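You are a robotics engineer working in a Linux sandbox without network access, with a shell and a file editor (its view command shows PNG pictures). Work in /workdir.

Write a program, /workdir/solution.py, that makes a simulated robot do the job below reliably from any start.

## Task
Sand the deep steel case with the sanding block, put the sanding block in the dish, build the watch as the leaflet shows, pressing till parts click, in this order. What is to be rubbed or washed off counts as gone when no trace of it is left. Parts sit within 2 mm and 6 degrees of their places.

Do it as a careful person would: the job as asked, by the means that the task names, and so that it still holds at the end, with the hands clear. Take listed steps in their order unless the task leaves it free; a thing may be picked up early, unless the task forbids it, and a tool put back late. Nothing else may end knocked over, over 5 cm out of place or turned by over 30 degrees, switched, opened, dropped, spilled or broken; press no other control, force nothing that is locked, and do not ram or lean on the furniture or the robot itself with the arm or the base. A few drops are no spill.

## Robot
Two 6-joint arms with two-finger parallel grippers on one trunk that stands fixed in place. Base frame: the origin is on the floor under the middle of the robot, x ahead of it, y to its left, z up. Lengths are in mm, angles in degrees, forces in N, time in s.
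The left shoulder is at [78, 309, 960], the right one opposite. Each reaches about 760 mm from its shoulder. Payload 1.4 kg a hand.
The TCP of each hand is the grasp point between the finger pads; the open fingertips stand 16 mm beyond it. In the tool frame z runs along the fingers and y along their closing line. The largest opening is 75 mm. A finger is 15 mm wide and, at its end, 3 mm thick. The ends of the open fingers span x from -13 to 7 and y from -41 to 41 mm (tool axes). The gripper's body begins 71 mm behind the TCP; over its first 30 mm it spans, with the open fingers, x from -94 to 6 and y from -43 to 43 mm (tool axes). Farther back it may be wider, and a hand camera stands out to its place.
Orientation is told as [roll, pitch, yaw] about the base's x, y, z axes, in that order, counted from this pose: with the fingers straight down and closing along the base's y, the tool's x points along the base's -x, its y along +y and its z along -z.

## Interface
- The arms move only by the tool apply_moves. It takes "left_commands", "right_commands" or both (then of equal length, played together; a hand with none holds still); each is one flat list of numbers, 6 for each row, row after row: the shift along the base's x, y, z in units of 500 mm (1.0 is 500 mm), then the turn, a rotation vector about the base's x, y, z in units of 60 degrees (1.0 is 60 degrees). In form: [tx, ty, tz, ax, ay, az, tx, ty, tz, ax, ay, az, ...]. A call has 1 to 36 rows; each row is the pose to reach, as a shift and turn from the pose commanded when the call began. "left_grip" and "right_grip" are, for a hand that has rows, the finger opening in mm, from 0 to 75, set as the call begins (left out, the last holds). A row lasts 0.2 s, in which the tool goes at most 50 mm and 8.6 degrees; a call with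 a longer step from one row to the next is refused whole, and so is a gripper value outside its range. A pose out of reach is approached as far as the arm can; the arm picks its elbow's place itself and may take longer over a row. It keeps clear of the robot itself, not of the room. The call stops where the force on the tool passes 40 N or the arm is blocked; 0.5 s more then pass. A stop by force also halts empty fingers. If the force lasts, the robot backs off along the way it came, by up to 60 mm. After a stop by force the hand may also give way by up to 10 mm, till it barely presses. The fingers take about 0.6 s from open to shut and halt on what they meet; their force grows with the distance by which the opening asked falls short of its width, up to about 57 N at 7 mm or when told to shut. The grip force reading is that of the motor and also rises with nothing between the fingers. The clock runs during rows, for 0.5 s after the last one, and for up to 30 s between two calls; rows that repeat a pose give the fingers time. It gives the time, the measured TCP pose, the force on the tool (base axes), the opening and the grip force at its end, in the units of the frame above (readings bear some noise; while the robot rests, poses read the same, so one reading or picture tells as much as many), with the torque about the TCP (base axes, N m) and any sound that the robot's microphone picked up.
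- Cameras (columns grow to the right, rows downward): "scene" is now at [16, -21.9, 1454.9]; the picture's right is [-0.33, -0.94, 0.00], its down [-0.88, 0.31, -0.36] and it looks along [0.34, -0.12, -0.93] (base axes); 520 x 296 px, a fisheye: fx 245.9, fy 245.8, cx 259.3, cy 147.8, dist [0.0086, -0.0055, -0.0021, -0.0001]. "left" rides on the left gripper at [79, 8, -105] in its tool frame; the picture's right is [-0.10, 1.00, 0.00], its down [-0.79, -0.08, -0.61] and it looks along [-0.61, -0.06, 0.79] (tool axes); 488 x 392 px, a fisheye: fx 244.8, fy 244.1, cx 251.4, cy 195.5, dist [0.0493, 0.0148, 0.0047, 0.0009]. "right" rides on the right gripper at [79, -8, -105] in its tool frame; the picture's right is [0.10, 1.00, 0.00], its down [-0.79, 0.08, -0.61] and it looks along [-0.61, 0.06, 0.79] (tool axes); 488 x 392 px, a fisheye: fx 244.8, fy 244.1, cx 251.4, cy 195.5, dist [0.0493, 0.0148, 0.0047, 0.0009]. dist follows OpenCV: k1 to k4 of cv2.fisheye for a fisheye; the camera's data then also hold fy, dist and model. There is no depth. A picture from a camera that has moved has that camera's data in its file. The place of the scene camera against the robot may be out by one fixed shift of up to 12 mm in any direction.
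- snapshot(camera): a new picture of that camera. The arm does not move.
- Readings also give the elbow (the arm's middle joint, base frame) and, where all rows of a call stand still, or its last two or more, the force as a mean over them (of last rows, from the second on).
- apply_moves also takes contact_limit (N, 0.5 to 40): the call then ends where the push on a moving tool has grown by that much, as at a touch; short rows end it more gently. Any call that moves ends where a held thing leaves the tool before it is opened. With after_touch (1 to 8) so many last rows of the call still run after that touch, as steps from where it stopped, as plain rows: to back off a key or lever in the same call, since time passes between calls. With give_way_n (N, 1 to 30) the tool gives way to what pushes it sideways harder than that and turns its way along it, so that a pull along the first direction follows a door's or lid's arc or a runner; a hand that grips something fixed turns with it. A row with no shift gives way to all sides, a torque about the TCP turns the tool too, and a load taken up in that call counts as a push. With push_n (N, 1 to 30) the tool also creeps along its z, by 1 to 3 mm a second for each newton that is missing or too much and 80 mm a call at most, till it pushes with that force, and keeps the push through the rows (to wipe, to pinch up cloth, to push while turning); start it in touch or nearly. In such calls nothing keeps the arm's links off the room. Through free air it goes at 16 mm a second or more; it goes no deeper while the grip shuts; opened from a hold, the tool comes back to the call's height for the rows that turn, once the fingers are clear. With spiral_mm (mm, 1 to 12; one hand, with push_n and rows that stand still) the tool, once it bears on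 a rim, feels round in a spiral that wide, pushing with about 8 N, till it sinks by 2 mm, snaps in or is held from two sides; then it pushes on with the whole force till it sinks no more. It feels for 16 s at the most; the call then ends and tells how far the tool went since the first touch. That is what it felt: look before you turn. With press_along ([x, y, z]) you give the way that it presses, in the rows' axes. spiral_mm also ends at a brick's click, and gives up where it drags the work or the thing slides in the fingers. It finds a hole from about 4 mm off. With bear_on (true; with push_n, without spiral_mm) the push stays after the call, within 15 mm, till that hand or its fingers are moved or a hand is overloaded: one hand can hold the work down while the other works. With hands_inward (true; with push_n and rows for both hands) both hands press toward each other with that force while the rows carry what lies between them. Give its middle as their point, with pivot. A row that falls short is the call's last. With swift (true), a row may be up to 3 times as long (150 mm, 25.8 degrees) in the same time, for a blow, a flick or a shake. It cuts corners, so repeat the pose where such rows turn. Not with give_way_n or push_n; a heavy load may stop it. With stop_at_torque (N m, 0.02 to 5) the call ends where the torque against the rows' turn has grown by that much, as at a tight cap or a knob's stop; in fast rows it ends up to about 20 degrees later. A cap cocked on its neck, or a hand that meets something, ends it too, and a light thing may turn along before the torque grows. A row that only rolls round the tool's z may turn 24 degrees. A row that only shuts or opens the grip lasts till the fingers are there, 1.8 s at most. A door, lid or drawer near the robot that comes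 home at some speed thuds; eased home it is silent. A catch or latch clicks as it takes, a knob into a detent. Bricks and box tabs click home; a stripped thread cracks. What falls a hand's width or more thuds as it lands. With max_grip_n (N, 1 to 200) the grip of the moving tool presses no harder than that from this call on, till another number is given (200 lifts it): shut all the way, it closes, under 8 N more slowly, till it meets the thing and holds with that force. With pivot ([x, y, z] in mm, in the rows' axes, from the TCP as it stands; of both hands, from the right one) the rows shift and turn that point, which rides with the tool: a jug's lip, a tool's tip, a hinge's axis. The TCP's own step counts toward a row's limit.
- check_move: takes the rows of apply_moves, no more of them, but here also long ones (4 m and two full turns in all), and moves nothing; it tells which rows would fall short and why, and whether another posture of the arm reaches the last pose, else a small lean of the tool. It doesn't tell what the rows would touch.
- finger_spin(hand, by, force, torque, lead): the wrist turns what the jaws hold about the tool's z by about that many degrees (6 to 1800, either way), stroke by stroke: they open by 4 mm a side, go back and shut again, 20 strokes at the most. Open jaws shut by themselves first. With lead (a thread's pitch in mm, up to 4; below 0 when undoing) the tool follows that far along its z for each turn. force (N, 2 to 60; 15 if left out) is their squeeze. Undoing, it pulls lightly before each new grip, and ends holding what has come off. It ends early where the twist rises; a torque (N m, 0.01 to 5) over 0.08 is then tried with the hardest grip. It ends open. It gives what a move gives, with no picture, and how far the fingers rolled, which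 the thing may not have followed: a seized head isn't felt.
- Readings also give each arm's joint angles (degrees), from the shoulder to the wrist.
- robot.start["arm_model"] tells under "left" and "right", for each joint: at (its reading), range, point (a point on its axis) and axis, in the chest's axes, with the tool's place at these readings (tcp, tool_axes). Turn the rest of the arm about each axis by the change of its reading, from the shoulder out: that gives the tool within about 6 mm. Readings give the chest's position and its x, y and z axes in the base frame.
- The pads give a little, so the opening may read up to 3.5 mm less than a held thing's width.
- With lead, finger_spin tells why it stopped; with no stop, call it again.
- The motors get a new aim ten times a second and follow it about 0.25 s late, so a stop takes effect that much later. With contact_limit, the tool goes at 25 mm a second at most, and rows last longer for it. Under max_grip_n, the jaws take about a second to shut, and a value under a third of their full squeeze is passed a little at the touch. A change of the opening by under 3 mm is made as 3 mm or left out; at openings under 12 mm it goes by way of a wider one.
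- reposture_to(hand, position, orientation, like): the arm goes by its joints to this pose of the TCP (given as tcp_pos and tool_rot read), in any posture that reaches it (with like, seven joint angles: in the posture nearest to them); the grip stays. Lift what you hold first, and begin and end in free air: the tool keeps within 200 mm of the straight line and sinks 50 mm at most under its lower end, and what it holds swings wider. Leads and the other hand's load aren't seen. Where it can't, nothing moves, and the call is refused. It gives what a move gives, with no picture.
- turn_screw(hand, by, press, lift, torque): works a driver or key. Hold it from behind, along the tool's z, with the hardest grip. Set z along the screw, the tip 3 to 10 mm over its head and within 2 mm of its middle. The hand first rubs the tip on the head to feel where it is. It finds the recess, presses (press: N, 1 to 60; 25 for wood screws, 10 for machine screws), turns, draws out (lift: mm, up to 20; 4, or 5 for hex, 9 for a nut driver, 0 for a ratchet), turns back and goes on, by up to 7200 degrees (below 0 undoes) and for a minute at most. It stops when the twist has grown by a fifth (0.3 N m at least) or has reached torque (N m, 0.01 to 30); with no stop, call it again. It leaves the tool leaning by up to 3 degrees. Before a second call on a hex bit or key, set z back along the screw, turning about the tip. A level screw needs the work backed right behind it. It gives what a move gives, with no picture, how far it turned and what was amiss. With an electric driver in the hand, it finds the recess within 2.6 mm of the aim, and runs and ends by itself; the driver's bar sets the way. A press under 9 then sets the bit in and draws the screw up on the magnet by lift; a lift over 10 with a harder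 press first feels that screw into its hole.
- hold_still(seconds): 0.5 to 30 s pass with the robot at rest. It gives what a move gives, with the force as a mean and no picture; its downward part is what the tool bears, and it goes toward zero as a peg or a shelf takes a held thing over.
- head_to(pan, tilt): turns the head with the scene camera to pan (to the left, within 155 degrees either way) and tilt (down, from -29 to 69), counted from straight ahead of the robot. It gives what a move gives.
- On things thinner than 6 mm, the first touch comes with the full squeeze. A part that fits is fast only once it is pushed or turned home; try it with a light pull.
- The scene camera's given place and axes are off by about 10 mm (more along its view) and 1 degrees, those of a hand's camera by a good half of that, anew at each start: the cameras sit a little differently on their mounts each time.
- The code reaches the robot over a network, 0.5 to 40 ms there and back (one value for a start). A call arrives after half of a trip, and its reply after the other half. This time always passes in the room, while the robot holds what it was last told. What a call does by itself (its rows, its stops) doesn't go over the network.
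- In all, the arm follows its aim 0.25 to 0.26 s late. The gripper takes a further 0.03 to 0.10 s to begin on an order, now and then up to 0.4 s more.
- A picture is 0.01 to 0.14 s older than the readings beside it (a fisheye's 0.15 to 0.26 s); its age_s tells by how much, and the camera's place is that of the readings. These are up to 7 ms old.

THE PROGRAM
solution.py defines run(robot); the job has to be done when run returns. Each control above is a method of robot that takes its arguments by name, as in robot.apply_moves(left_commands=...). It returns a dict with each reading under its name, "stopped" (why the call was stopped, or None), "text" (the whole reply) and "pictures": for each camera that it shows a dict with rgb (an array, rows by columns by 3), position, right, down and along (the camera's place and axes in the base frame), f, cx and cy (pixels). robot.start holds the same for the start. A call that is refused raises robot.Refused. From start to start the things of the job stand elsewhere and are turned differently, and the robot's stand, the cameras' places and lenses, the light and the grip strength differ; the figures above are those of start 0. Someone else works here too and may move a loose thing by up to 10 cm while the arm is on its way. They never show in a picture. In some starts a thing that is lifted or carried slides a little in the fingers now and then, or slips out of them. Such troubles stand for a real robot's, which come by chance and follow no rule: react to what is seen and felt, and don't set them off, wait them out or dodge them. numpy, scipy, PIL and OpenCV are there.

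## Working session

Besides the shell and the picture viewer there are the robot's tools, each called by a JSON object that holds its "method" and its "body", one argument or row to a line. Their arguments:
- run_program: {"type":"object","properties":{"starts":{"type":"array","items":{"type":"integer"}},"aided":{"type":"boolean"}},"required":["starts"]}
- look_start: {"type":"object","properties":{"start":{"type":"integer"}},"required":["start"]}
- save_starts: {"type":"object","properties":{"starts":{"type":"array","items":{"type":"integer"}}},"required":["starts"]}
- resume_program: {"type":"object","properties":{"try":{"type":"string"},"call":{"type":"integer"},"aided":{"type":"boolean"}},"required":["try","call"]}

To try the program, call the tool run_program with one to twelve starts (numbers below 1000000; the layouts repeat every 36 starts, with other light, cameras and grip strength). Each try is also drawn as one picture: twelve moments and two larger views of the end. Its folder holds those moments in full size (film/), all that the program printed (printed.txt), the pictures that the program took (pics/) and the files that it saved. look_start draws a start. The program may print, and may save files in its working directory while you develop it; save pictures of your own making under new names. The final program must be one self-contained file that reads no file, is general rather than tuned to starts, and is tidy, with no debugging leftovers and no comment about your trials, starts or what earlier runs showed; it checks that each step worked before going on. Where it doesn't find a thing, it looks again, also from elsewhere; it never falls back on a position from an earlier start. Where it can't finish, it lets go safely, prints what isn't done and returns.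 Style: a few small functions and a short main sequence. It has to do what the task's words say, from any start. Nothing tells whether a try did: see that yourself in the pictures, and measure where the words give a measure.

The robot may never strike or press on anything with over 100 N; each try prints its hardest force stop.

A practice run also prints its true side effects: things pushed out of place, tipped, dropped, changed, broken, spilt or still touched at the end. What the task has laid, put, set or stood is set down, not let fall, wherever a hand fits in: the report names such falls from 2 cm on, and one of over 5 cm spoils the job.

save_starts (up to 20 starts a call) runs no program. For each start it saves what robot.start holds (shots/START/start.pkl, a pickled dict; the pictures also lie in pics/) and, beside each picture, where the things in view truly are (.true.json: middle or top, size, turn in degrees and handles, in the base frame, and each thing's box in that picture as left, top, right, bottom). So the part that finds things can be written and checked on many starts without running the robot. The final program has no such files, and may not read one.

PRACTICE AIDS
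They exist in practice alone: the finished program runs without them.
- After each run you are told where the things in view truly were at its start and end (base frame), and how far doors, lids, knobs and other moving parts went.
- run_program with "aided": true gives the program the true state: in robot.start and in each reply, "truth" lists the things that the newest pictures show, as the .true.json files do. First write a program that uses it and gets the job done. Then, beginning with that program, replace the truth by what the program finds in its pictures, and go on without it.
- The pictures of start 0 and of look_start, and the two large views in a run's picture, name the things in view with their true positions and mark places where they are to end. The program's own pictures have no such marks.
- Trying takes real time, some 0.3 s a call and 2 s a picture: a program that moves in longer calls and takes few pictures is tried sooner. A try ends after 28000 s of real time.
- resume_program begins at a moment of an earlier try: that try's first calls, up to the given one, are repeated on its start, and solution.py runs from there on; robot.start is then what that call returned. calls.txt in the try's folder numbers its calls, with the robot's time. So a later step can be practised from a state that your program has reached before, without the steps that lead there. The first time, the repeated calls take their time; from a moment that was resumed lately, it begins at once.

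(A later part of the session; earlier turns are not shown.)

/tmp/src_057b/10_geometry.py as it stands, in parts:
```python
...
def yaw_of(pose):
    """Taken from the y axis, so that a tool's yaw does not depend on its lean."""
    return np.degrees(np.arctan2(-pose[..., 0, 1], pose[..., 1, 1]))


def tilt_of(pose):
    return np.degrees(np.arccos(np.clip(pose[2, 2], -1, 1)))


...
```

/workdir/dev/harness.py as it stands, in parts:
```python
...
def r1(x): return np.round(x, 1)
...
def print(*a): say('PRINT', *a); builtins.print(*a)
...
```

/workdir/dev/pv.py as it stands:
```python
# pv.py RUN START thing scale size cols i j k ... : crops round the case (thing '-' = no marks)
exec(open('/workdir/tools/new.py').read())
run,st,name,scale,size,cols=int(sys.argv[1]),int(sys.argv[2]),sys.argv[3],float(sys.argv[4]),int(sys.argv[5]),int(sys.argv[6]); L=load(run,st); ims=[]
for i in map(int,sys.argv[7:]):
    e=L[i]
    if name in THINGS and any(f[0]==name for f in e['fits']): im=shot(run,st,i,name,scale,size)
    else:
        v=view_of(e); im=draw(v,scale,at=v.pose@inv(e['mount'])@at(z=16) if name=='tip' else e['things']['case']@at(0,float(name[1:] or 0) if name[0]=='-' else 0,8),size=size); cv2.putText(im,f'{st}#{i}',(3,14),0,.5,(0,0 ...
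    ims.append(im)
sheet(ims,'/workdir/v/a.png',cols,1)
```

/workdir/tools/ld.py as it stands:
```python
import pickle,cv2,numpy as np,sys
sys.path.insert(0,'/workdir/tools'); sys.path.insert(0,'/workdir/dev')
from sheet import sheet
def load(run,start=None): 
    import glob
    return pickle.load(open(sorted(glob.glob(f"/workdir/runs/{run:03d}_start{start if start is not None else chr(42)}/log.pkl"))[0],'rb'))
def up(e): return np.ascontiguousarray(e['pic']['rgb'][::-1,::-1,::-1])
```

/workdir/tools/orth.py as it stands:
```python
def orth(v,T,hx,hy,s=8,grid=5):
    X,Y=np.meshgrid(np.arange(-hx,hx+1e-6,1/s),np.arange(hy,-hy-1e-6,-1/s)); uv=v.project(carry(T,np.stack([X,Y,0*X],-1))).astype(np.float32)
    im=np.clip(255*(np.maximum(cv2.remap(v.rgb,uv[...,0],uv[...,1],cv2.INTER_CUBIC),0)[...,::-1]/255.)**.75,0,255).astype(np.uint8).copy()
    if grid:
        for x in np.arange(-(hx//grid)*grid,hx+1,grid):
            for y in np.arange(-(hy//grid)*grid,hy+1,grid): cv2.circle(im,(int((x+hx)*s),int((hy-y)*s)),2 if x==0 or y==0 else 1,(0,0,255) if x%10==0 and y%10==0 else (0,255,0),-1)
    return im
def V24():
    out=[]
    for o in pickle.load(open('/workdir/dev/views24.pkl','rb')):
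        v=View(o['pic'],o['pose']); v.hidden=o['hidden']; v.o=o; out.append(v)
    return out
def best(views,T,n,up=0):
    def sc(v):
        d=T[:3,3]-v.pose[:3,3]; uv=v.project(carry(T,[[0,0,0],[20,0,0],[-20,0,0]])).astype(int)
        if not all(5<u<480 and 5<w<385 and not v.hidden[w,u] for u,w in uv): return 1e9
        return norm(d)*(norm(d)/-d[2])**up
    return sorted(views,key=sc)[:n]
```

```bash
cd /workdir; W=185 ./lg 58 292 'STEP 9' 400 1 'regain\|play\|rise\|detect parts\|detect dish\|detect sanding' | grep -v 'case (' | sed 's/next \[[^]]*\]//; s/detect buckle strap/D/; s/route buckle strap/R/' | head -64
```

```text
 612.2 STEP 9 @432
 612.2 > fit_strap buckle strap @432
 612.2 > straighten buckle strap @432
 620.9 look #67 right (22.1 -2.3 60.5 y-0.7 t13.8) holder 0.98 shift [0 -1.7 0.6]
 620.9 > take buckle strap [0 3.5 3.5 7 7] [] @437
 620.9 R right tool (-170.3 -179.1 24.6 y1.4 t29.4) lean -15 goal 0 cpu 0.4
 631.2 D ok #68 0.79 q 0.90  (-123.7 -186.4 20.7 y-178.6 t30.4) T[-165 -188 -2..28 y7 t27] E[-1 -2.8 1.4 -5.6d]
 631.2 look #68 right (-172 -185.7 46.2 y1.5 t29.4) holder 0.74 shift [-0.1 0.2 -0.1]
 631.2 D any ok #68 0.78 q 0.88  (-123.7 -186.5 20.6 y-178.6 t30.3) T[-165 -188 -2..28 y7 t27] E[-1 -2.8 1.3 -5.6d]
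 631.2 R right tool (-171.7 -181.2 27.8 y1.4 t28.1) lean -15 goal 0 cpu 0.4
 643 arrive [-0.9 0.1 -0.5] F [-3.2, -1.1, 1.1]
 644.1 D ok #69 0.69 q 0.84  (-124.3 -185.3 21.1 y-178.9 t31.5) T[-165 -188 -2..28 y7 t27] E[-1.5 -1.9 1.4 -5.9d]
 644.1 look #69 right (-173.1 -188.6 20.2 y1.5 t28.0) holder 0.57 shift [0 0 -0]
 650.3 arrive [0 -0.4 -0.5] F [1.9, -0.2, 0.6]
 651.5 D ok #70 0.69 q 0.85  (-124 -185.5 20.5 y-178.9 t31.7) T[-165 -188 -2..28 y7 t27] E[-1.2 -2.1 0.7 -5.9d]
 651.5 look #70 right (-172.8 -188.2 13.2 y1 t28.8) holder 0.41 shift [0 0 0]
 656.6 grip 0 -> 0 drift [-2.1 -2 -1]
 658 grip 31.5 -> 31.9 drift [-0.5 0.1 0]
 658 > search buckle strap @457
 667 look #71 right (-174.9 -187.6 124.8 y0 t7.8) holder 0.90 shift [-0.5 1.6 -0.2]
 667 detect strap rest any ok #71 0.74 q 0.91  (-112 -217.6 1.3 y92.3 t0.9) T[-110 -217 0..17 y-88 t0] E[-2.4 -0.5 1.8 0.3d]
 667 D any ok #71 0.76 q 0.75  (-125 -196.3 14.4 y-174 t8.5) T[-166 -200 -2..18 y6 t10] E[-1.5 -0.7 2.1 0.0d]
 667 ! take Trouble('the fingers missed the buckle strap')
 667 ! fit_strap Trouble('the fingers missed the buckle strap')
 667 PRINT the fingers missed the buckle strap
 667 > fit_strap buckle strap @463
 667 > straighten buckle strap @463
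 687.7 look #72 right (22.8 -1.1 60.7 y0 t14.1) holder 0.97 shift [1.1 -1.5 0.3]
 687.7 > take buckle strap [0 3.5 3.5 7 7] [] @469
 687.7 R right tool (-133.8 -195.1 32.1 y6 t2.6) lean -6 goal 0 cpu 0.3
 702.5 D ok #73 0.72 q 0.78  (-125.3 -197.6 17.6 y-175.4 t13.9) T[-166 -200 -2..18 y6 t10] E[-1.4 -1.7 2.3 -1.4d]
 702.5 look #73 right (-133.6 -193.6 45.9 y6.1 t2.3) holder 0.96 shift [-0.3 0.9 0.1]
 702.5 D any ok #73 0.75 q 0.82  (-125.2 -197.7 17.1 y-175.8 t14.3) T[-166 -200 -2..18 y6 t10] E[-1.4 -1.7 2.5 -1.8d]
 702.5 R right tool (-165.1 -199 28.5 y4.2 t9.0) lean -15 goal 0 cpu 0.3
 714.2 D ok #74 0.72 q 0.78  (-126 -196.7 15.2 y-173.9 t10.6) T[-166 -200 -2..18 y6 t10] E[-2.3 -1.2 1.4 0.1d]
 714.2 look #74 right (-166.5 -202 46.1 y4 t8.9) holder 0.98 shift [0.1 -0.2 -0.1]
 714.2 D any ok #74 0.73 q 0.81  (-126.4 -197.2 17.4 y-176 t16.0) T[-166 -200 -2..18 y6 t10] E[-2.5 -1.4 2.3 -2.0d]
 714.2 R right tool (-166.4 -198 28.2 y4 t10.5) lean -15 goal 0 cpu 0.4
 727.8 arrive [0.8 -0.5 -0.5] F [0.8, 0.0, 0.4]
 728.9 D ok #75 0.67 q 0.77  (-126.2 -197.2 17.6 y-173.5 t12.1) T[-166 -200 -2..18 y6 t10] E[-2.4 -1.8 2.7 0.5d]
 728.9 look #75 right (-166.3 -201.4 19 y3.7 t10.3) holder 0.97 shift [-0.1 0 -0]
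 735.4 arrive [0.4 0.1 0.3] F [-0.3, -0.5, -0.6]
 736.5 detect strap rest ok #76 0.67 q 0.96  (-112.9 -217.1 1 y92.6 t0.9) T[-110 -217 0..17 y-88 t0] E[-3.3 0 1.5 0.6d]
 736.5 D ok #76 0.64 q 0.77  (-126.2 -195.9 15.8 y-174.1 t11.4) T[-166 -200 -2..18 y6 t10] E[-2.4 -0.4 1.5 -0.1d]
 736.5 look #76 right (-166.4 -201.7 13.1 y6.3 t3.5) holder 0.95 shift [0 0 -0.1]
 744.8 grip 0 -> 26.7 drift [0.8 -0.6 -2.2]
 746.1 grip 31.5 -> 31.9 drift [-0.5 -0.2 0.5]
 746.1 > search buckle strap @495
 756.6 look #77 right (-245.9 -129.5 125.6 y0 t7.6) holder 0.93 shift [0 0 -0]
 756.6 detect strap rest any ok #77 0.57 q 0.84  (-110.9 -215.2 -1 y91.5 t0.4) T[-110 -216 0..17 y-88 t0] E[-1 0.8 -0.5 -0.5d]
 756.6 D any ok #77 0.69 q 0.39  (-124.6 -194 13.5 y-174.9 t9.6) T[-166 -199 -2..18 y6 t10] E[-1.1 1.1 0.4 -0.9d]
 756.6 ! take Trouble('the fingers missed the buckle strap')
 756.6 ! fit_strap Trouble('the fingers missed the buckle strap')
 756.6 PRINT the fingers missed the buckle strap
 756.6 > fit_strap buckle strap @501
 756.6 > straighten buckle strap @501
 777.2 look #78 right (22.9 -0.9 61.3 y0.2 t14.3) holder 0.97 shift [0.7 -0.7 0.6]
 777.2 > take buckle strap [0 3.5 3.5 7 7] [] @507
 777.2 R right tool (-133.6 -194.4 31.1 y5.1 t3.8) lean -6 goal 0 cpu 0.4
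 792 D ok #79 0.74 q 0.79  (-125.8 -196.1 15.4 y-174.4 t11.2) T[-166 -199 -2..18 y6 t10] E[-2.1 -1.4 1.1 -0.4d]
 792 look #79 right (-133.6 -194.4 45.2 y4.9 t3.6) holder 0.97 shift [-0.5 0.5 -0.2]
 792 D any ok #79 0.75 q 0.81  (-126 -196.5 16.8 y-175.7 t13.6) T[-166 -199 -2..18 y6 t10] E[-2.2 -1.5 2.1 -1.7d]
 792 R right tool (-143.7 -193.7 32 y4.3 t9.0) lean -6 goal 0 cpu 0.3
 804.5 arrive [-0.2 -1.1 0.3] F [-0.6, 0.3, 0.6]
```

View /workdir/runs/058_start292/film.png

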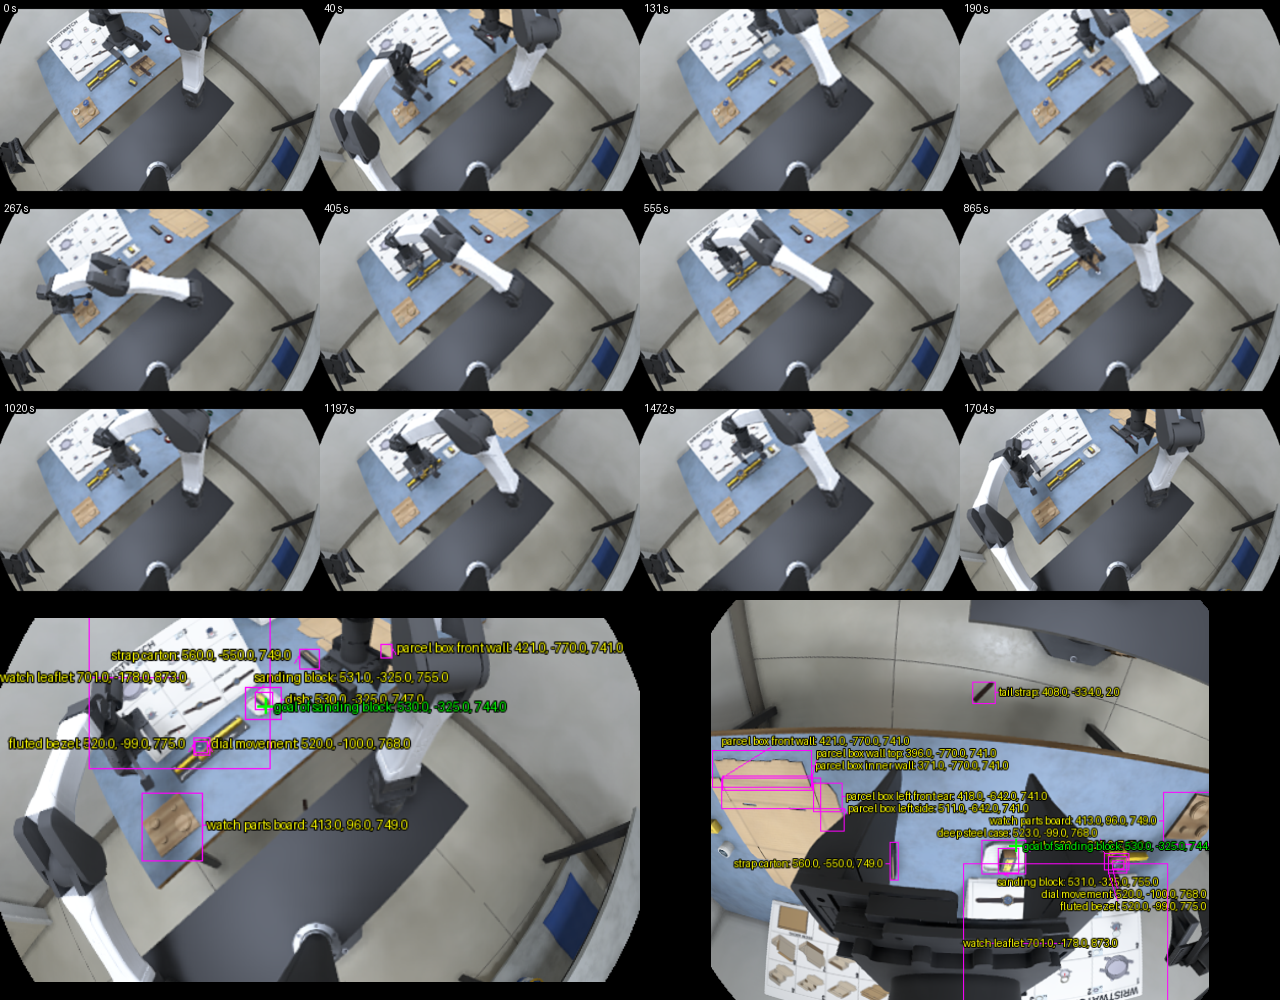

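```bash
cd /workdir && python3 dev/pv.py 58 292 "buckle strap" 2 220 3 68 70 71 74 76 80 >/dev/null 2>&1; W=185 ./lg 58 292 '804.5' 400 1 'regain\|play\|rise\|detect parts\|detect dish\|detect sanding' | grep -v 'case (' | sed 's/next \[[^]]*\]//; s/detect buckle strap/D/; s/route buckle strap/R/' | head -16
```

```text
 804.5 arrive [-0.2 -1.1 0.3] F [-0.6, 0.3, 0.6]
 805.6 detect strap rest ok #80 0.82 q 1.00  (-112.9 -217.7 0.9 y91.9 t0.7) T[-110 -216 0..17 y-88 t0] E[-3.2 -1.6 1.4 -0.1d]
 805.6 detect tail strap ok #80 0.45 q 0.36  (-93.7 -156.9 17.7 y-87.9 t0.6) T[-90 -211 17..21 y-87 t0] E[-1.8 -2.5 1 -0.9d]
 805.6 D ok #80 0.75 q 0.80  (-126 -196.4 14.8 y-174.3 t10.6) T[-166 -199 -2..18 y6 t10] E[-2.3 -1.6 0.9 -0.3d]
 805.6 look #80 right (-142.1 -196.5 23.6 y4.1 t9.1) holder 0.96 shift [0.1 0.1 0]
 811.6 arrive [1.3 -0.2 4.6] F [-0.3, 0.3, 4.0]
 816.7 arrive [0.5 0 4.8] F [0.3, 1.2, 4.1]
 821.8 arrive [0.8 0.1 4.5] F [-1.7, 0.7, 4.6]
 822.9 detect strap rest ok #81 0.82 q 1.00  (-112.5 -217.7 0.3 y91.9 t0.7) T[-110 -216 0..17 y-88 t0] E[-2.8 -1.6 0.8 -0.1d]
 822.9 detect tail strap ok #81 0.39 q 0.24  (-93.1 -156.7 17.1 y-88.1 t0.7) T[-90 -211 17..21 y-87 t0] E[-1.4 -2.4 0.6 -1.1d]
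 822.9 D ok #81 0.73 q 0.82  (-126 -196.9 16.4 y-175.9 t14.1) T[-166 -199 -2..18 y6 t10] E[-2.3 -1.9 2.1 -1.9d]
 822.9 look #81 right (-141.6 -195.5 19.2 y6 t4.8) holder 0.97 shift [0.1 0 0]
 827.9 grip 0 -> 0 drift [2.7 0.6 -1.7]
 829.2 grip 31.5 -> 16.8 drift [0 0.2 0.4]
 829.2 > search buckle strap @536
 837.7 look #82 right (-130.1 -268 121.6 y0 t7.0) holder 0.94 shift [-1.7 0.7 -2.1]
```

View /workdir/v/a.png

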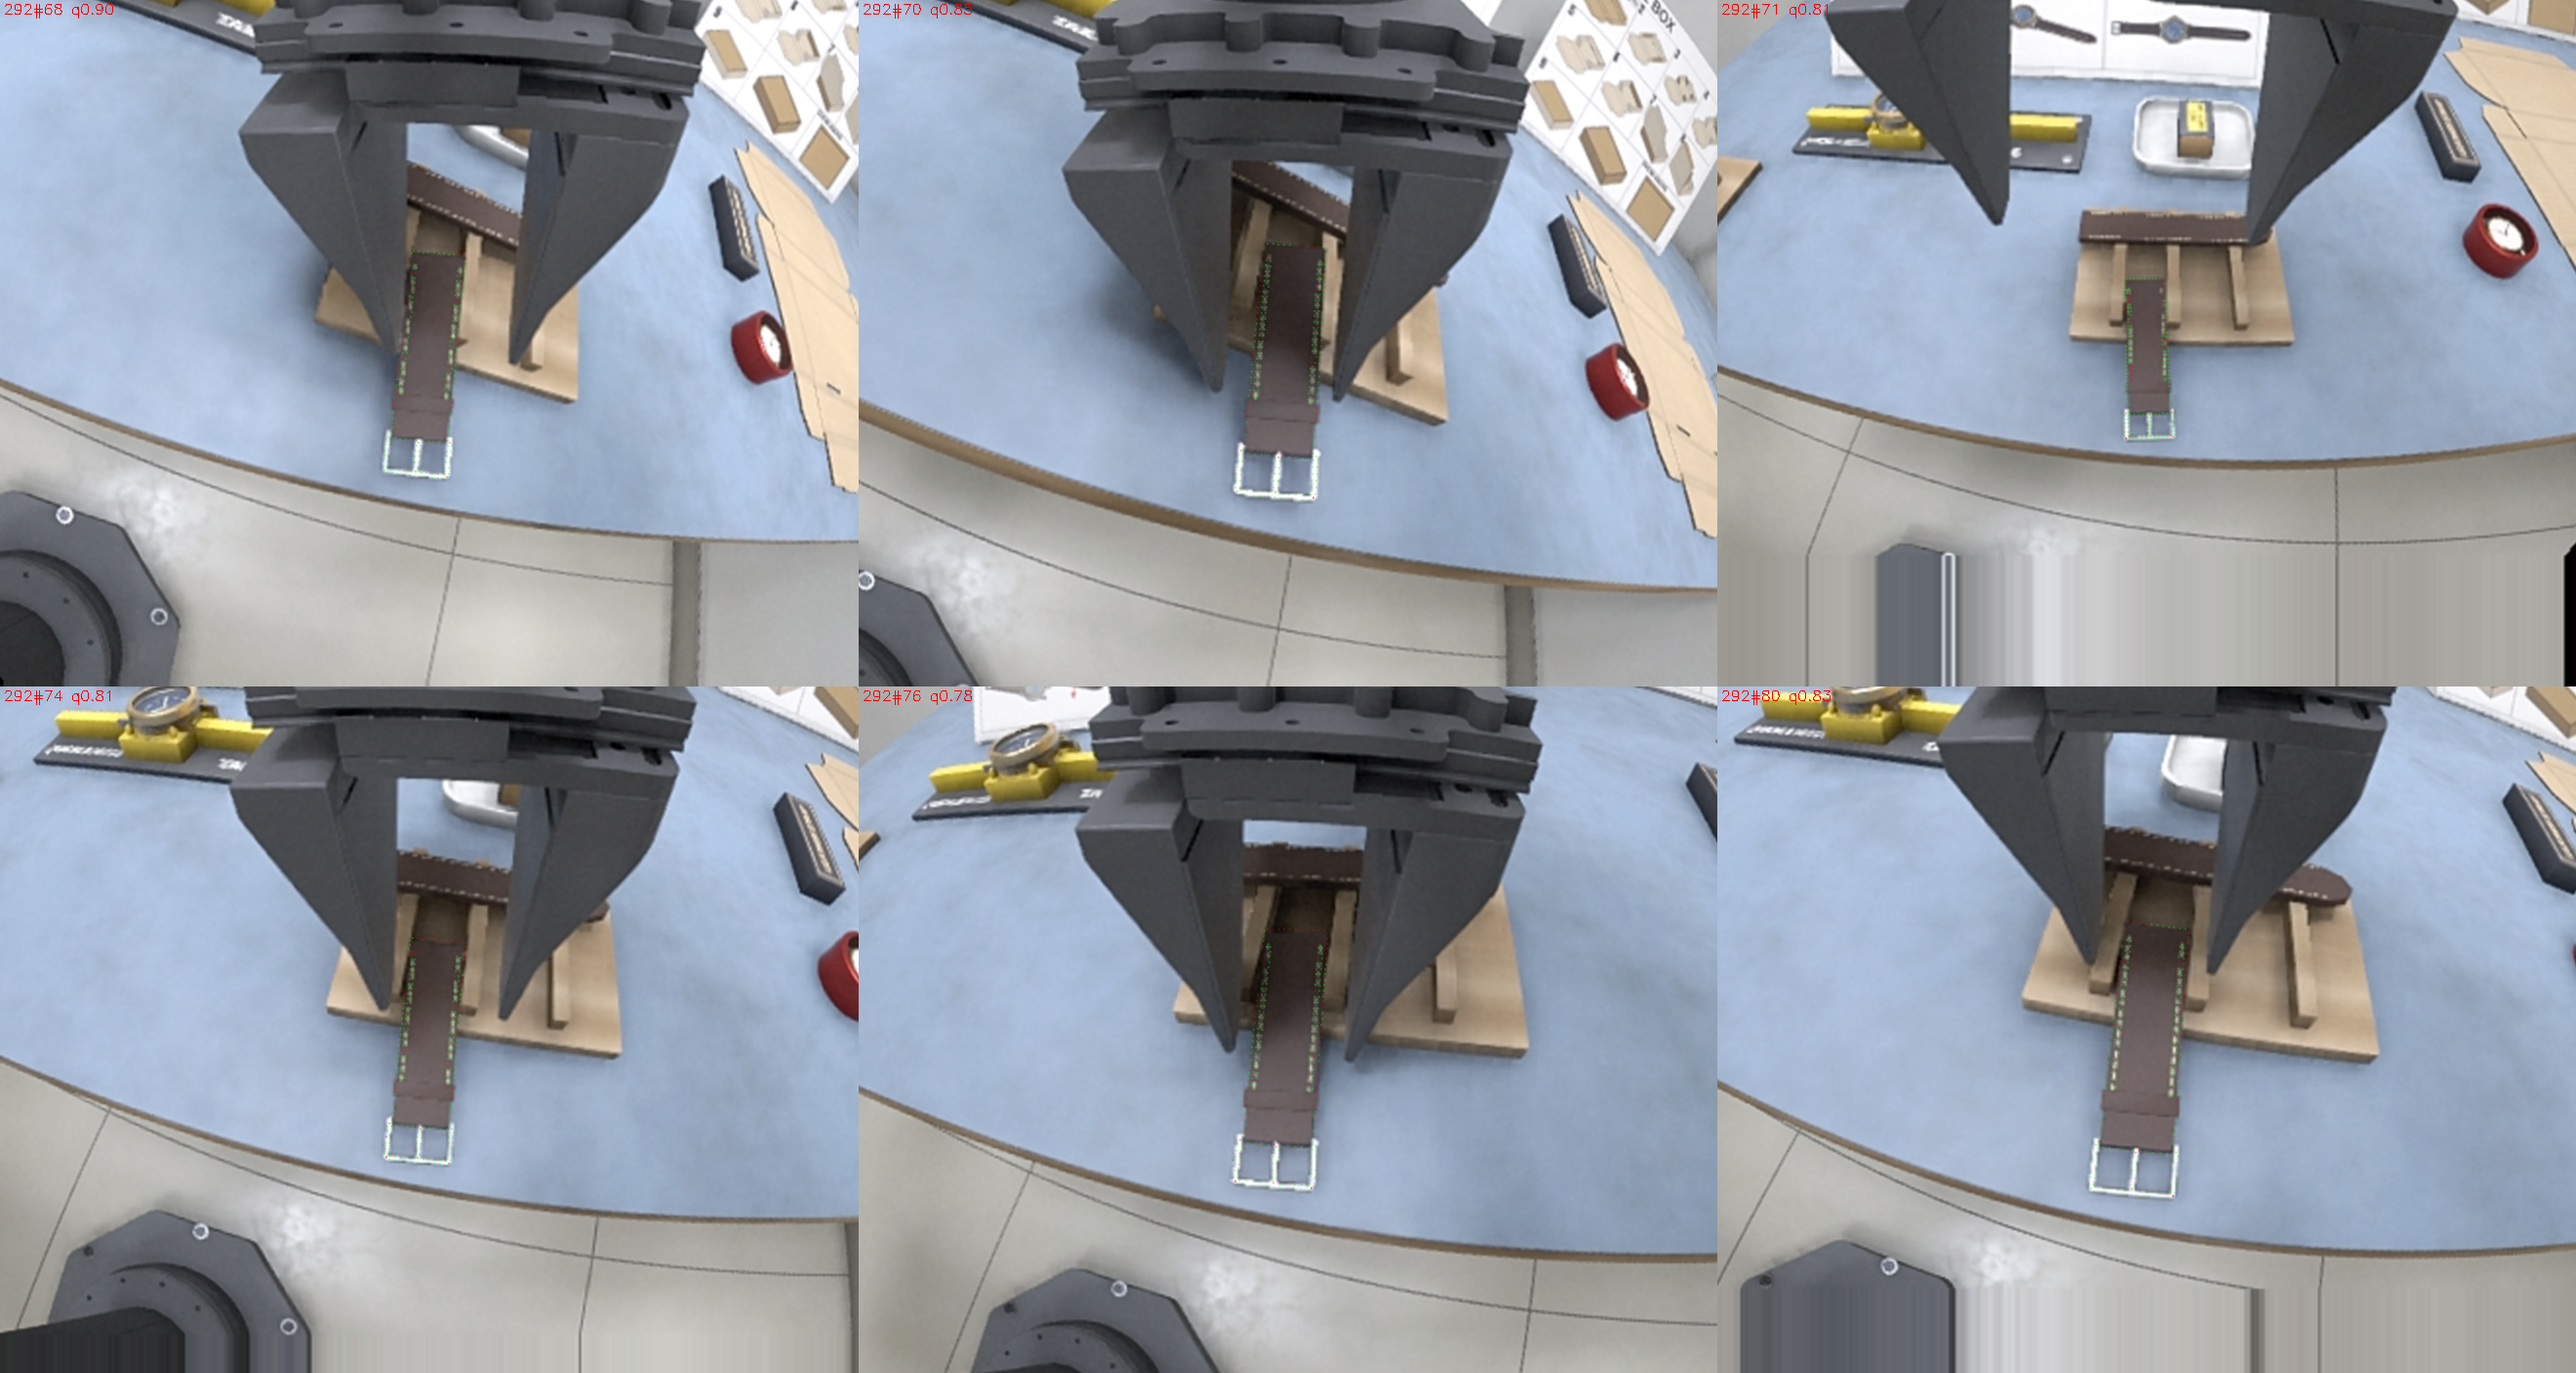

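```bash
cd /workdir && W=150 ./ev 58 307 305 310 | grep -v "STEP [1-4] \|TR before.*bezel [0-9,-]* y[-0-9]* t0 z32..39$\|heard: snap" | sed 's/| dial.*| bezel[^|]*//' | grep -v "TR.*glass"; python3 dev/q3.py 58 | tail -12
```

```text
== 307
 221.9 STEP 5 @114
 653.5 STEP 6 @433
 750.1 STEP 7 @494
1007.4 STEP 8 @665
1059.5 TR before case 3,0 y-90 t0 z22..33 | buckle -89,38 y128 t0
1089.3 TR after clicks 1 case 3,0 y-90 t0 z22..33 | buckle -89,38
1089.3 STEP 9 @734
1397.5 PRINT the buckle strap did not click
1521.4 PRINT the fingers missed the buckle strap
== 305
 296.4 STEP 5 @156
 379.4 STEP 6 @210
 485.7 STEP 7 @284
 661.1 STEP 8 @415
 755 TR after clicks 1 case 1,0 y-93 t0 z22..33 
 755 STEP 9 @490
 888.8 TR before case 3,1 y-91 t0 z22..33 | buckle 1,67 y-91 t1 z
 922.9 TR after clicks 1 case 1,0 y-93 t0 z22..33 | buckle 2,6
 922.9 STEP 10 @599
1064.8 TR before case 3,0 y-91 t0 z22..33 | buckle 2,67 y-91 t0 z
1098.2 TR after clicks 1 case 3,0 y-91 t0 z22..33 | buckle 2,67 y
1098.2 STEP 11 @713
1107.5 STEP 12 @719
1107.5 STEP 13 @719
== 310
 248.4 STEP 5 @136
 347.8 STEP 6 @201
 442.7 STEP 7 @266
 556.2 STEP 8 @351
 665.8 TR after clicks 1 case 3,0 y-92 t0 z22..33 
 665.8 STEP 9 @434
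 814.7 TR before case 3,0 y-91 t0 z22..33 | buckle 3,66 y-93 t1 z
 844 TR after clicks 1 case 3,0 y-92 t0 z22..33 | buckle 5,66 y-9
 844 STEP 10 @561
 961.1 TR before case 3,0 y-92 t0 z22..33 | buckle 5,66 y-95 t0 z
1030 TR after clicks 1 case 2,-1 y-94 t0 z22..33 | buckle 7,65 
1030 STEP 11 @664
1041.2 STEP 12 @670
1041.2 STEP 13 @670
58 305 buck #87-89 grip[34.  0.  3.] goal -0.2 bel -0.4 | case 0 0 0 -1 | held    0 t10 end[ 0.2 25.3] z28 | free   -1 t 1 end[ 0.5 24.3] z22
58 305 tail #105-107 grip[71.  0. -4.] goal -1.2 bel -1.2 | case -1 -1 -1 -1 | held   -1 t 7 end[ -0.8 -23.3] z28 | free   -2 t 0 end[  0.2 -23.3] z23
58 307 buck #109-115 grip[35. -0.  3.] goal  0.0 bel -0.3 | case 0 0 0 1 1 1 1 1 | held    0 t13 end[ 1.2 24.3] z29 | free    5 t 1 end[ 1.9 23.5] z22
58 310 buck #70-76 grip[68. -0. -3.] goal -1.9 bel -1.8 | case -2 -2 -2 -2 -2 -1 -1 -1 | held   -2 t 6 end[ 1.7 25.3] z28 | free   -3 t 1 end[ 1.  23.4] z22
58 310 tail #88-90 grip[65.  0. -0.] goal -2.5 bel -2.4 | case -2 -2 -2 -2 | held   -2 t 7 end[ -0.8 -24.3] z28 | free   -3 t 0 end[  0.2 -24.4] z23
```

```bash
cd /workdir && W=165 ./lg 58 307 '> land left case (0 24' 400 1 'regain\|play\|rise\|detect parts\|detect dish\|detect sanding\|detect strap rest\|detect tail' | sed 's/next \[[^]]*\]//; s/detect buckle strap/D/; s/route buckle strap/R/; s/ F \[.*//' | head -75
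```

```text
tail: invalid number of lines: ‘+’
```

```bash
cd /workdir && W=165 ./lg 58 307 'STEP 9' 400 1 'regain\|play\|rise\|detect parts\|detect dish\|detect sanding\|detect strap rest\|detect tail' | sed 's/next \[[^]]*\]//; s/detect buckle strap/D/; s/route buckle strap/R/; s/ F \[.*//' | awk '/> land/{f=1} f' | head -72
```

```text
1128.3 > land right case (0 24.4 9.3 y90 t14.0) [0.50 1 2] @765
1144.2 look #109 right (0.5 58.1 51.3 y89.7 t24.0) holder 0.90 shift [1.5 -0.2 0.9] | load q 0.76 d [0.2 0.1 -0][0.1 -0.1 -0.1] at (1.3 24.1 47.2 y89.8 t14.1) T[1 66
1149.6 arrive [0.4 -1.5 -0.8]
1150.7 look #110 right (2.4 59.7 43.3 y89.7 t24.2) holder 0.90 shift [1.7 -0.8 1.9] | load q 0.74 d [0 0 0][0 0 -0.1] at (3.1 25.6 39.1 y89.7 t14.2) T[3 67 36..47 y-
1155.7 arrive [2.1 -0.1 0.1]
1160.7 arrive [0.6 -0.2 1.9]
1161.8 look #111 right (0 58.1 37 y89.6 t24.2) holder 0.92 shift [0 -0.2 -0] | load q 0.79 d [-0.3 0.1 -0.1][0 -0.1 -0.1] at (0.7 23.8 32.5 y89.5 t13.8) T[1 66 30..4
1167 arrive [0.6 -2.4 -2.6]
1168.1 look #112 right (-0.9 57.8 32.4 y90 t23.7) holder 0.92 shift [-1 1.4 -0.1] | load q 0.79 d [-0.1 0 0][0.1 -0.1 0] at (-0.1 23.3 28.4 y89.8 t13.8) T[0 65 26..3
1173.3 arrive [0.1 -1.1 -1.3]
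1174.4 look #113 right (-0.3 58.5 33.6 y90 t23.7) holder 0.94 shift [0 -0.3 -0.2] | load q 0.80 d [-0.1 0 0][0 -0.1 0] at (0.5 23.8 29.6 y89.9 t13.8) T[0 66 27..37 y
1179.7 arrive [-0.1 -1.6 -2.4]
1184.6 arrive [1.3 0 3.1]
1185.8 look #114 right (1.6 60 37.7 y90 t24.1) holder 0.95 shift [0.2 -0.3 -0.5] | load q 0.76 d [-0.1 0 0][0.1 0 -0] at (2.4 25.3 33.6 y89.8 t14.3) T[2 68 31..41 y-
1191 arrive [0.9 -1 0.3]
1192.1 look #115 right (0.5 58.9 35.3 y89.8 t24.0) holder 0.95 shift [-0.1 0 -0.1] | load q 0.80 d [0 0 0.1][0 0.1 -0.1] at (1.2 24.2 31.2 y89.6 t13.9) T[1 67 29..38
1192.1 > let_go right @816
1193.7 grip 30.5 -> 31 drift [-0.5 -1.2 -1.8]
1197.3 D ok #116 0.51 q 0.68  (1.4 23.3 21.8 y94.6 t0.1) T[-2 66 22..28 y-85 t1] E[-0.3 -0.1 -1.2 -0.4d]
1197.3 look #116 right (-1.6 57.4 53.6 y89.9 t23.7) holder 0.91 shift [-0.2 0.6 0.3]
1197.3 > straighten buckle strap @821
1208 look #117 right (6.9 -27.6 65.5 y-14.4 t24.7) holder 0.94 shift [-1.6 3 0.7]
1208 case (1.1 -0.5 21.7 y0.6 t0.0) T[3 0 22..33 y-89 t0] E[0.1 -0.5 -0.4 -0.4d]
1208 > align buckle strap @826
1240.7 look #118 left (4 81.8 49.6 y-89.2 t38.7) holder 0.92 shift [2.7 1.3 -0.2]
1246.9 arrive [0.4 0.3 0.8]
1248 look #119 left (0.7 79.2 34.2 y-89.4 t39.0) holder 0.84 shift [0 0.1 0.3]
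1254.4 arrive [0.9 0.8 0.5]
1259.7 arrive [0.3 0.8 -0.3]
1260.9 look #120 left (0.6 79.5 26 y-89.4 t38.9) holder 0.86 shift [0.3 0.3 0.3]
1263.3 grip 22 -> 22.8 drift [0 1 -1.2]
1264.7 grip 34 -> 33.8 drift [-0.8 0 -0.6]
1298.1 look #121 right (11.2 -34.9 69.1 y-15.3 t25.1) holder 0.96 shift [1 -0.9 1.7]
1298.1 case (1 -0.4 21.7 y0.7 t0.0) T[3 0 22..33 y-89 t0] E[0 -0.3 -0.4 -0.3d]
1298.1 > align buckle strap @865
1330.7 look #122 left (0.9 81 47.2 y-89 t38.9) holder 0.92 shift [0.2 0.4 -0.1]
1336.8 arrive [0.4 0.9 0]
1337.9 look #123 left (0.7 80 33 y-89.1 t39.0) holder 0.92 shift [0.1 0.2 -0.1]
1344.3 arrive [0 0.6 -1.7]
1345.4 look #124 left (-0.2 79.4 24.2 y-89.4 t39.0) holder 0.89 shift [-0.3 0 -0.2]
1352 arrive [-0.2 0.9 0]
1353.1 look #125 left (0.1 79.7 26.1 y-89.2 t39.1) holder 0.89 shift [0.2 0.1 0]
1355.5 grip 22 -> 23.8 drift [-0.8 1.2 -3.6]
1356.8 grip 34 -> 33.8 drift [0.2 0.2 0.5]
1390.1 look #126 right (10.3 -33.2 68.3 y-14.7 t25.1) holder 0.94 shift [0.4 -0.3 0.1]
1390.1 case (1 -0.2 21.7 y0.7 t0.0) T[3 0 22..33 y-89 t0] E[0 -0.2 -0.4 -0.3d]
1390.1 > click_in buckle strap [. .] 38 @906
1397.5 look #127 right (-62.2 -58.8 151.8 y-29.5 t19.4) holder 0.94 shift [-0.8 -0.3 -0.8]
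1397.5 D any ok #127 0.55 q 0.66  (3.4 23.5 21.7 y93.7 t0.0) T[0 66 22..28 y-89 t1] E[0.5 0.2 -1.3 2.7d]
1397.5 < click_in False
1397.5 ! fit_strap Trouble('the buckle strap did not click')
1397.5 PRINT the buckle strap did not click
1397.5 > fit_strap buckle strap @911
1397.5 > straighten buckle strap @911
1406.5 look #128 right (10.9 -31.1 68.6 y-15.4 t25.2) holder 0.95 shift [0.3 -0.4 0.9]
1406.5 case (1.1 -0.3 21.7 y0.9 t0.0) T[3 0 22..33 y-89 t0] E[0.1 -0.2 -0.4 -0.1d]
1406.5 > take buckle strap [0 3.5 3.5 7 7] [] @916
1406.5 R left tool (-4.1 78.1 40.7 y-87.5 t19.8) lean 14 goal 0 cpu 0.4
1439.2 D ok #129 0.41 q 0.58  (0.3 24 27.2 y90.6 t7.2) T[0 66 22..28 y-89 t1] E[-0.5 0.7 0.8 -0.4d]
1439.2 look #129 left (0 75.1 46.3 y-87.2 t19.9) holder 0.96 shift [-0.3 -0.7 -0.4]
1439.2 D any ok #129 0.39 q 0.38  (0.9 22.7 24.5 y91.1 t3.0) T[0 66 22..28 y-89 t1] E[-0.1 -0.6 -0.7 0.1d]
1439.2 R left tool (-4.8 77.8 40.7 y-88.2 t22.4) lean 14 goal 0 cpu 0.4
1447.5 arrive [-0.5 0.9 0.4]
1448.6 D ok #130 0.37 q 0.33  (1.3 24.1 21.8 y91.3 t0.1) T[0 66 22..28 y-89 t1] E[0.1 0.8 -1.2 0.3d]
1448.6 look #130 left (-1.7 73 33.6 y-88.2 t22.4) holder 0.89 shift [-0.5 -1.2 0.3]
1454.9 arrive [0 0 0]
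1456 D NO #131 0.35 q 0.56  (1.2 24.8 22.4 y91.5 t0.7) T[0 66 22..28 y-89 t1] E[-0.1 1.4 -0.2 0.5d]
1456 look #131 left (-0.7 74.3 25.9 y-88.8 t19.8) holder 0.90 shift [-0.1 -0.3 0]
1458.3 grip 31.5 -> 29.8 drift [-0.1 -0.7 -0.7]
1458.3 > search buckle strap @939
1467.9 look #132 left (-44.5 77.8 133.3 y-45.4 t24.4) holder 0.84 shift [-0.9 -0.2 -0.7]
1467.9 D any NO #132 0.37 q 0.28  (7.7 24.2 25.9 y98.5 t16.7) T[0 66 22..28 y-89 t1] E[1.4 0.5 0.3 7.5d]
```

```bash
cd /workdir && sed -n 101,116p dev/harness.py; python3 - <<'E'
exec(open('/workdir/tools/new.py').read())
L=load(58,307)
for i in (116,117,118,121,122,126,127,128):
    e=L[i]; H=e['things']['holder']; p=e['things'].get('buckle strap')
    print(i, e['tag'][-40:], None if p is None else (r1((inv(H)@p)[:3,3]), r1(yaw_of(inv(H)@p)), r1(tilt_of(p))))
E
python3 dev/pv.py 58 307 "buckle strap" 2 200 4 117 121 126 127 >/dev/null 2>&1
```

```text
def bfit(s, view, thing, guess, *a):
    r = _bfit(s, view, thing, guess, *a); r[1] is None or SCORES.append((r[0], view.last_fit[0] if hasattr(view, 'last_fit') else 0, r[1], view.index)); return r
Bench.fit = bfit
_detect = Bench.detect
def detect(s, views, thing, anywhere=True):
    del SCORES[:]; old = thing.pose; r = _detect(s, views, thing, anywhere); S = sorted(SCORES, key=lambda f: -f[0])
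    if S and not anywhere and not any(n in [f.name for f in traceback.extract_stack()] for n in ('take', 'land', 'lay_on_case')) : pass
    elif S and not anywhere and norm(thing.middle - BENCH[0].active.pose[:3, 3]) > 60: pass
    elif S:
        nxt = [f[0] for f in S if apart(f[2], S[0][2]) > 10][:1]
        say(f'  detect {thing.name} {"any" if anywhere else ""} {"ok" if r else "NO"} #{S[0][3]} {S[0][0]:.2f} q {S[0][1]:.2f} next {r2(nxt)} {P(S[0][2])}', true_text(thing.name, S[0][2]))
    else: say(f'  detect {thing.name} nothing')
    return r
Bench.detect = detect
_wc = watch_case
def watch_case(b, *a):
116 fit_strap/lay_on_case (array([ 1.1, 24.4, 24. ]), np.float64(90.0), np.float64(14.0))
117 fit_strap/straighten/look_at (array([ 1.4, 23.3, 21.8]), np.float64(94.6), np.float64(0.1))
118 fit_strap/straighten/align (array([ 3.4, 24.2, 21.7]), np.float64(96.2), np.float64(0.1))
121 fit_strap/straighten/look_at (array([ 1.6, 22.6, 24.8]), np.float64(95.0), np.float64(2.4))
122 fit_strap/straighten/align (array([ 2.8, 24.1, 21.7]), np.float64(92.5), np.float64(0.1))
126 fit_strap/straighten/look_at (array([-0.5, 13.1, 22.8]), np.float64(90.6), np.float64(17.9))
127 fit_strap/click_in/look_at (array([-0.5, 13.1, 22.8]), np.float64(90.6), np.float64(17.9))
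128 fit_strap/straighten/look_at (array([ 3.4, 23.5, 21.7]), np.float64(93.7), np.float64(0.0))
```

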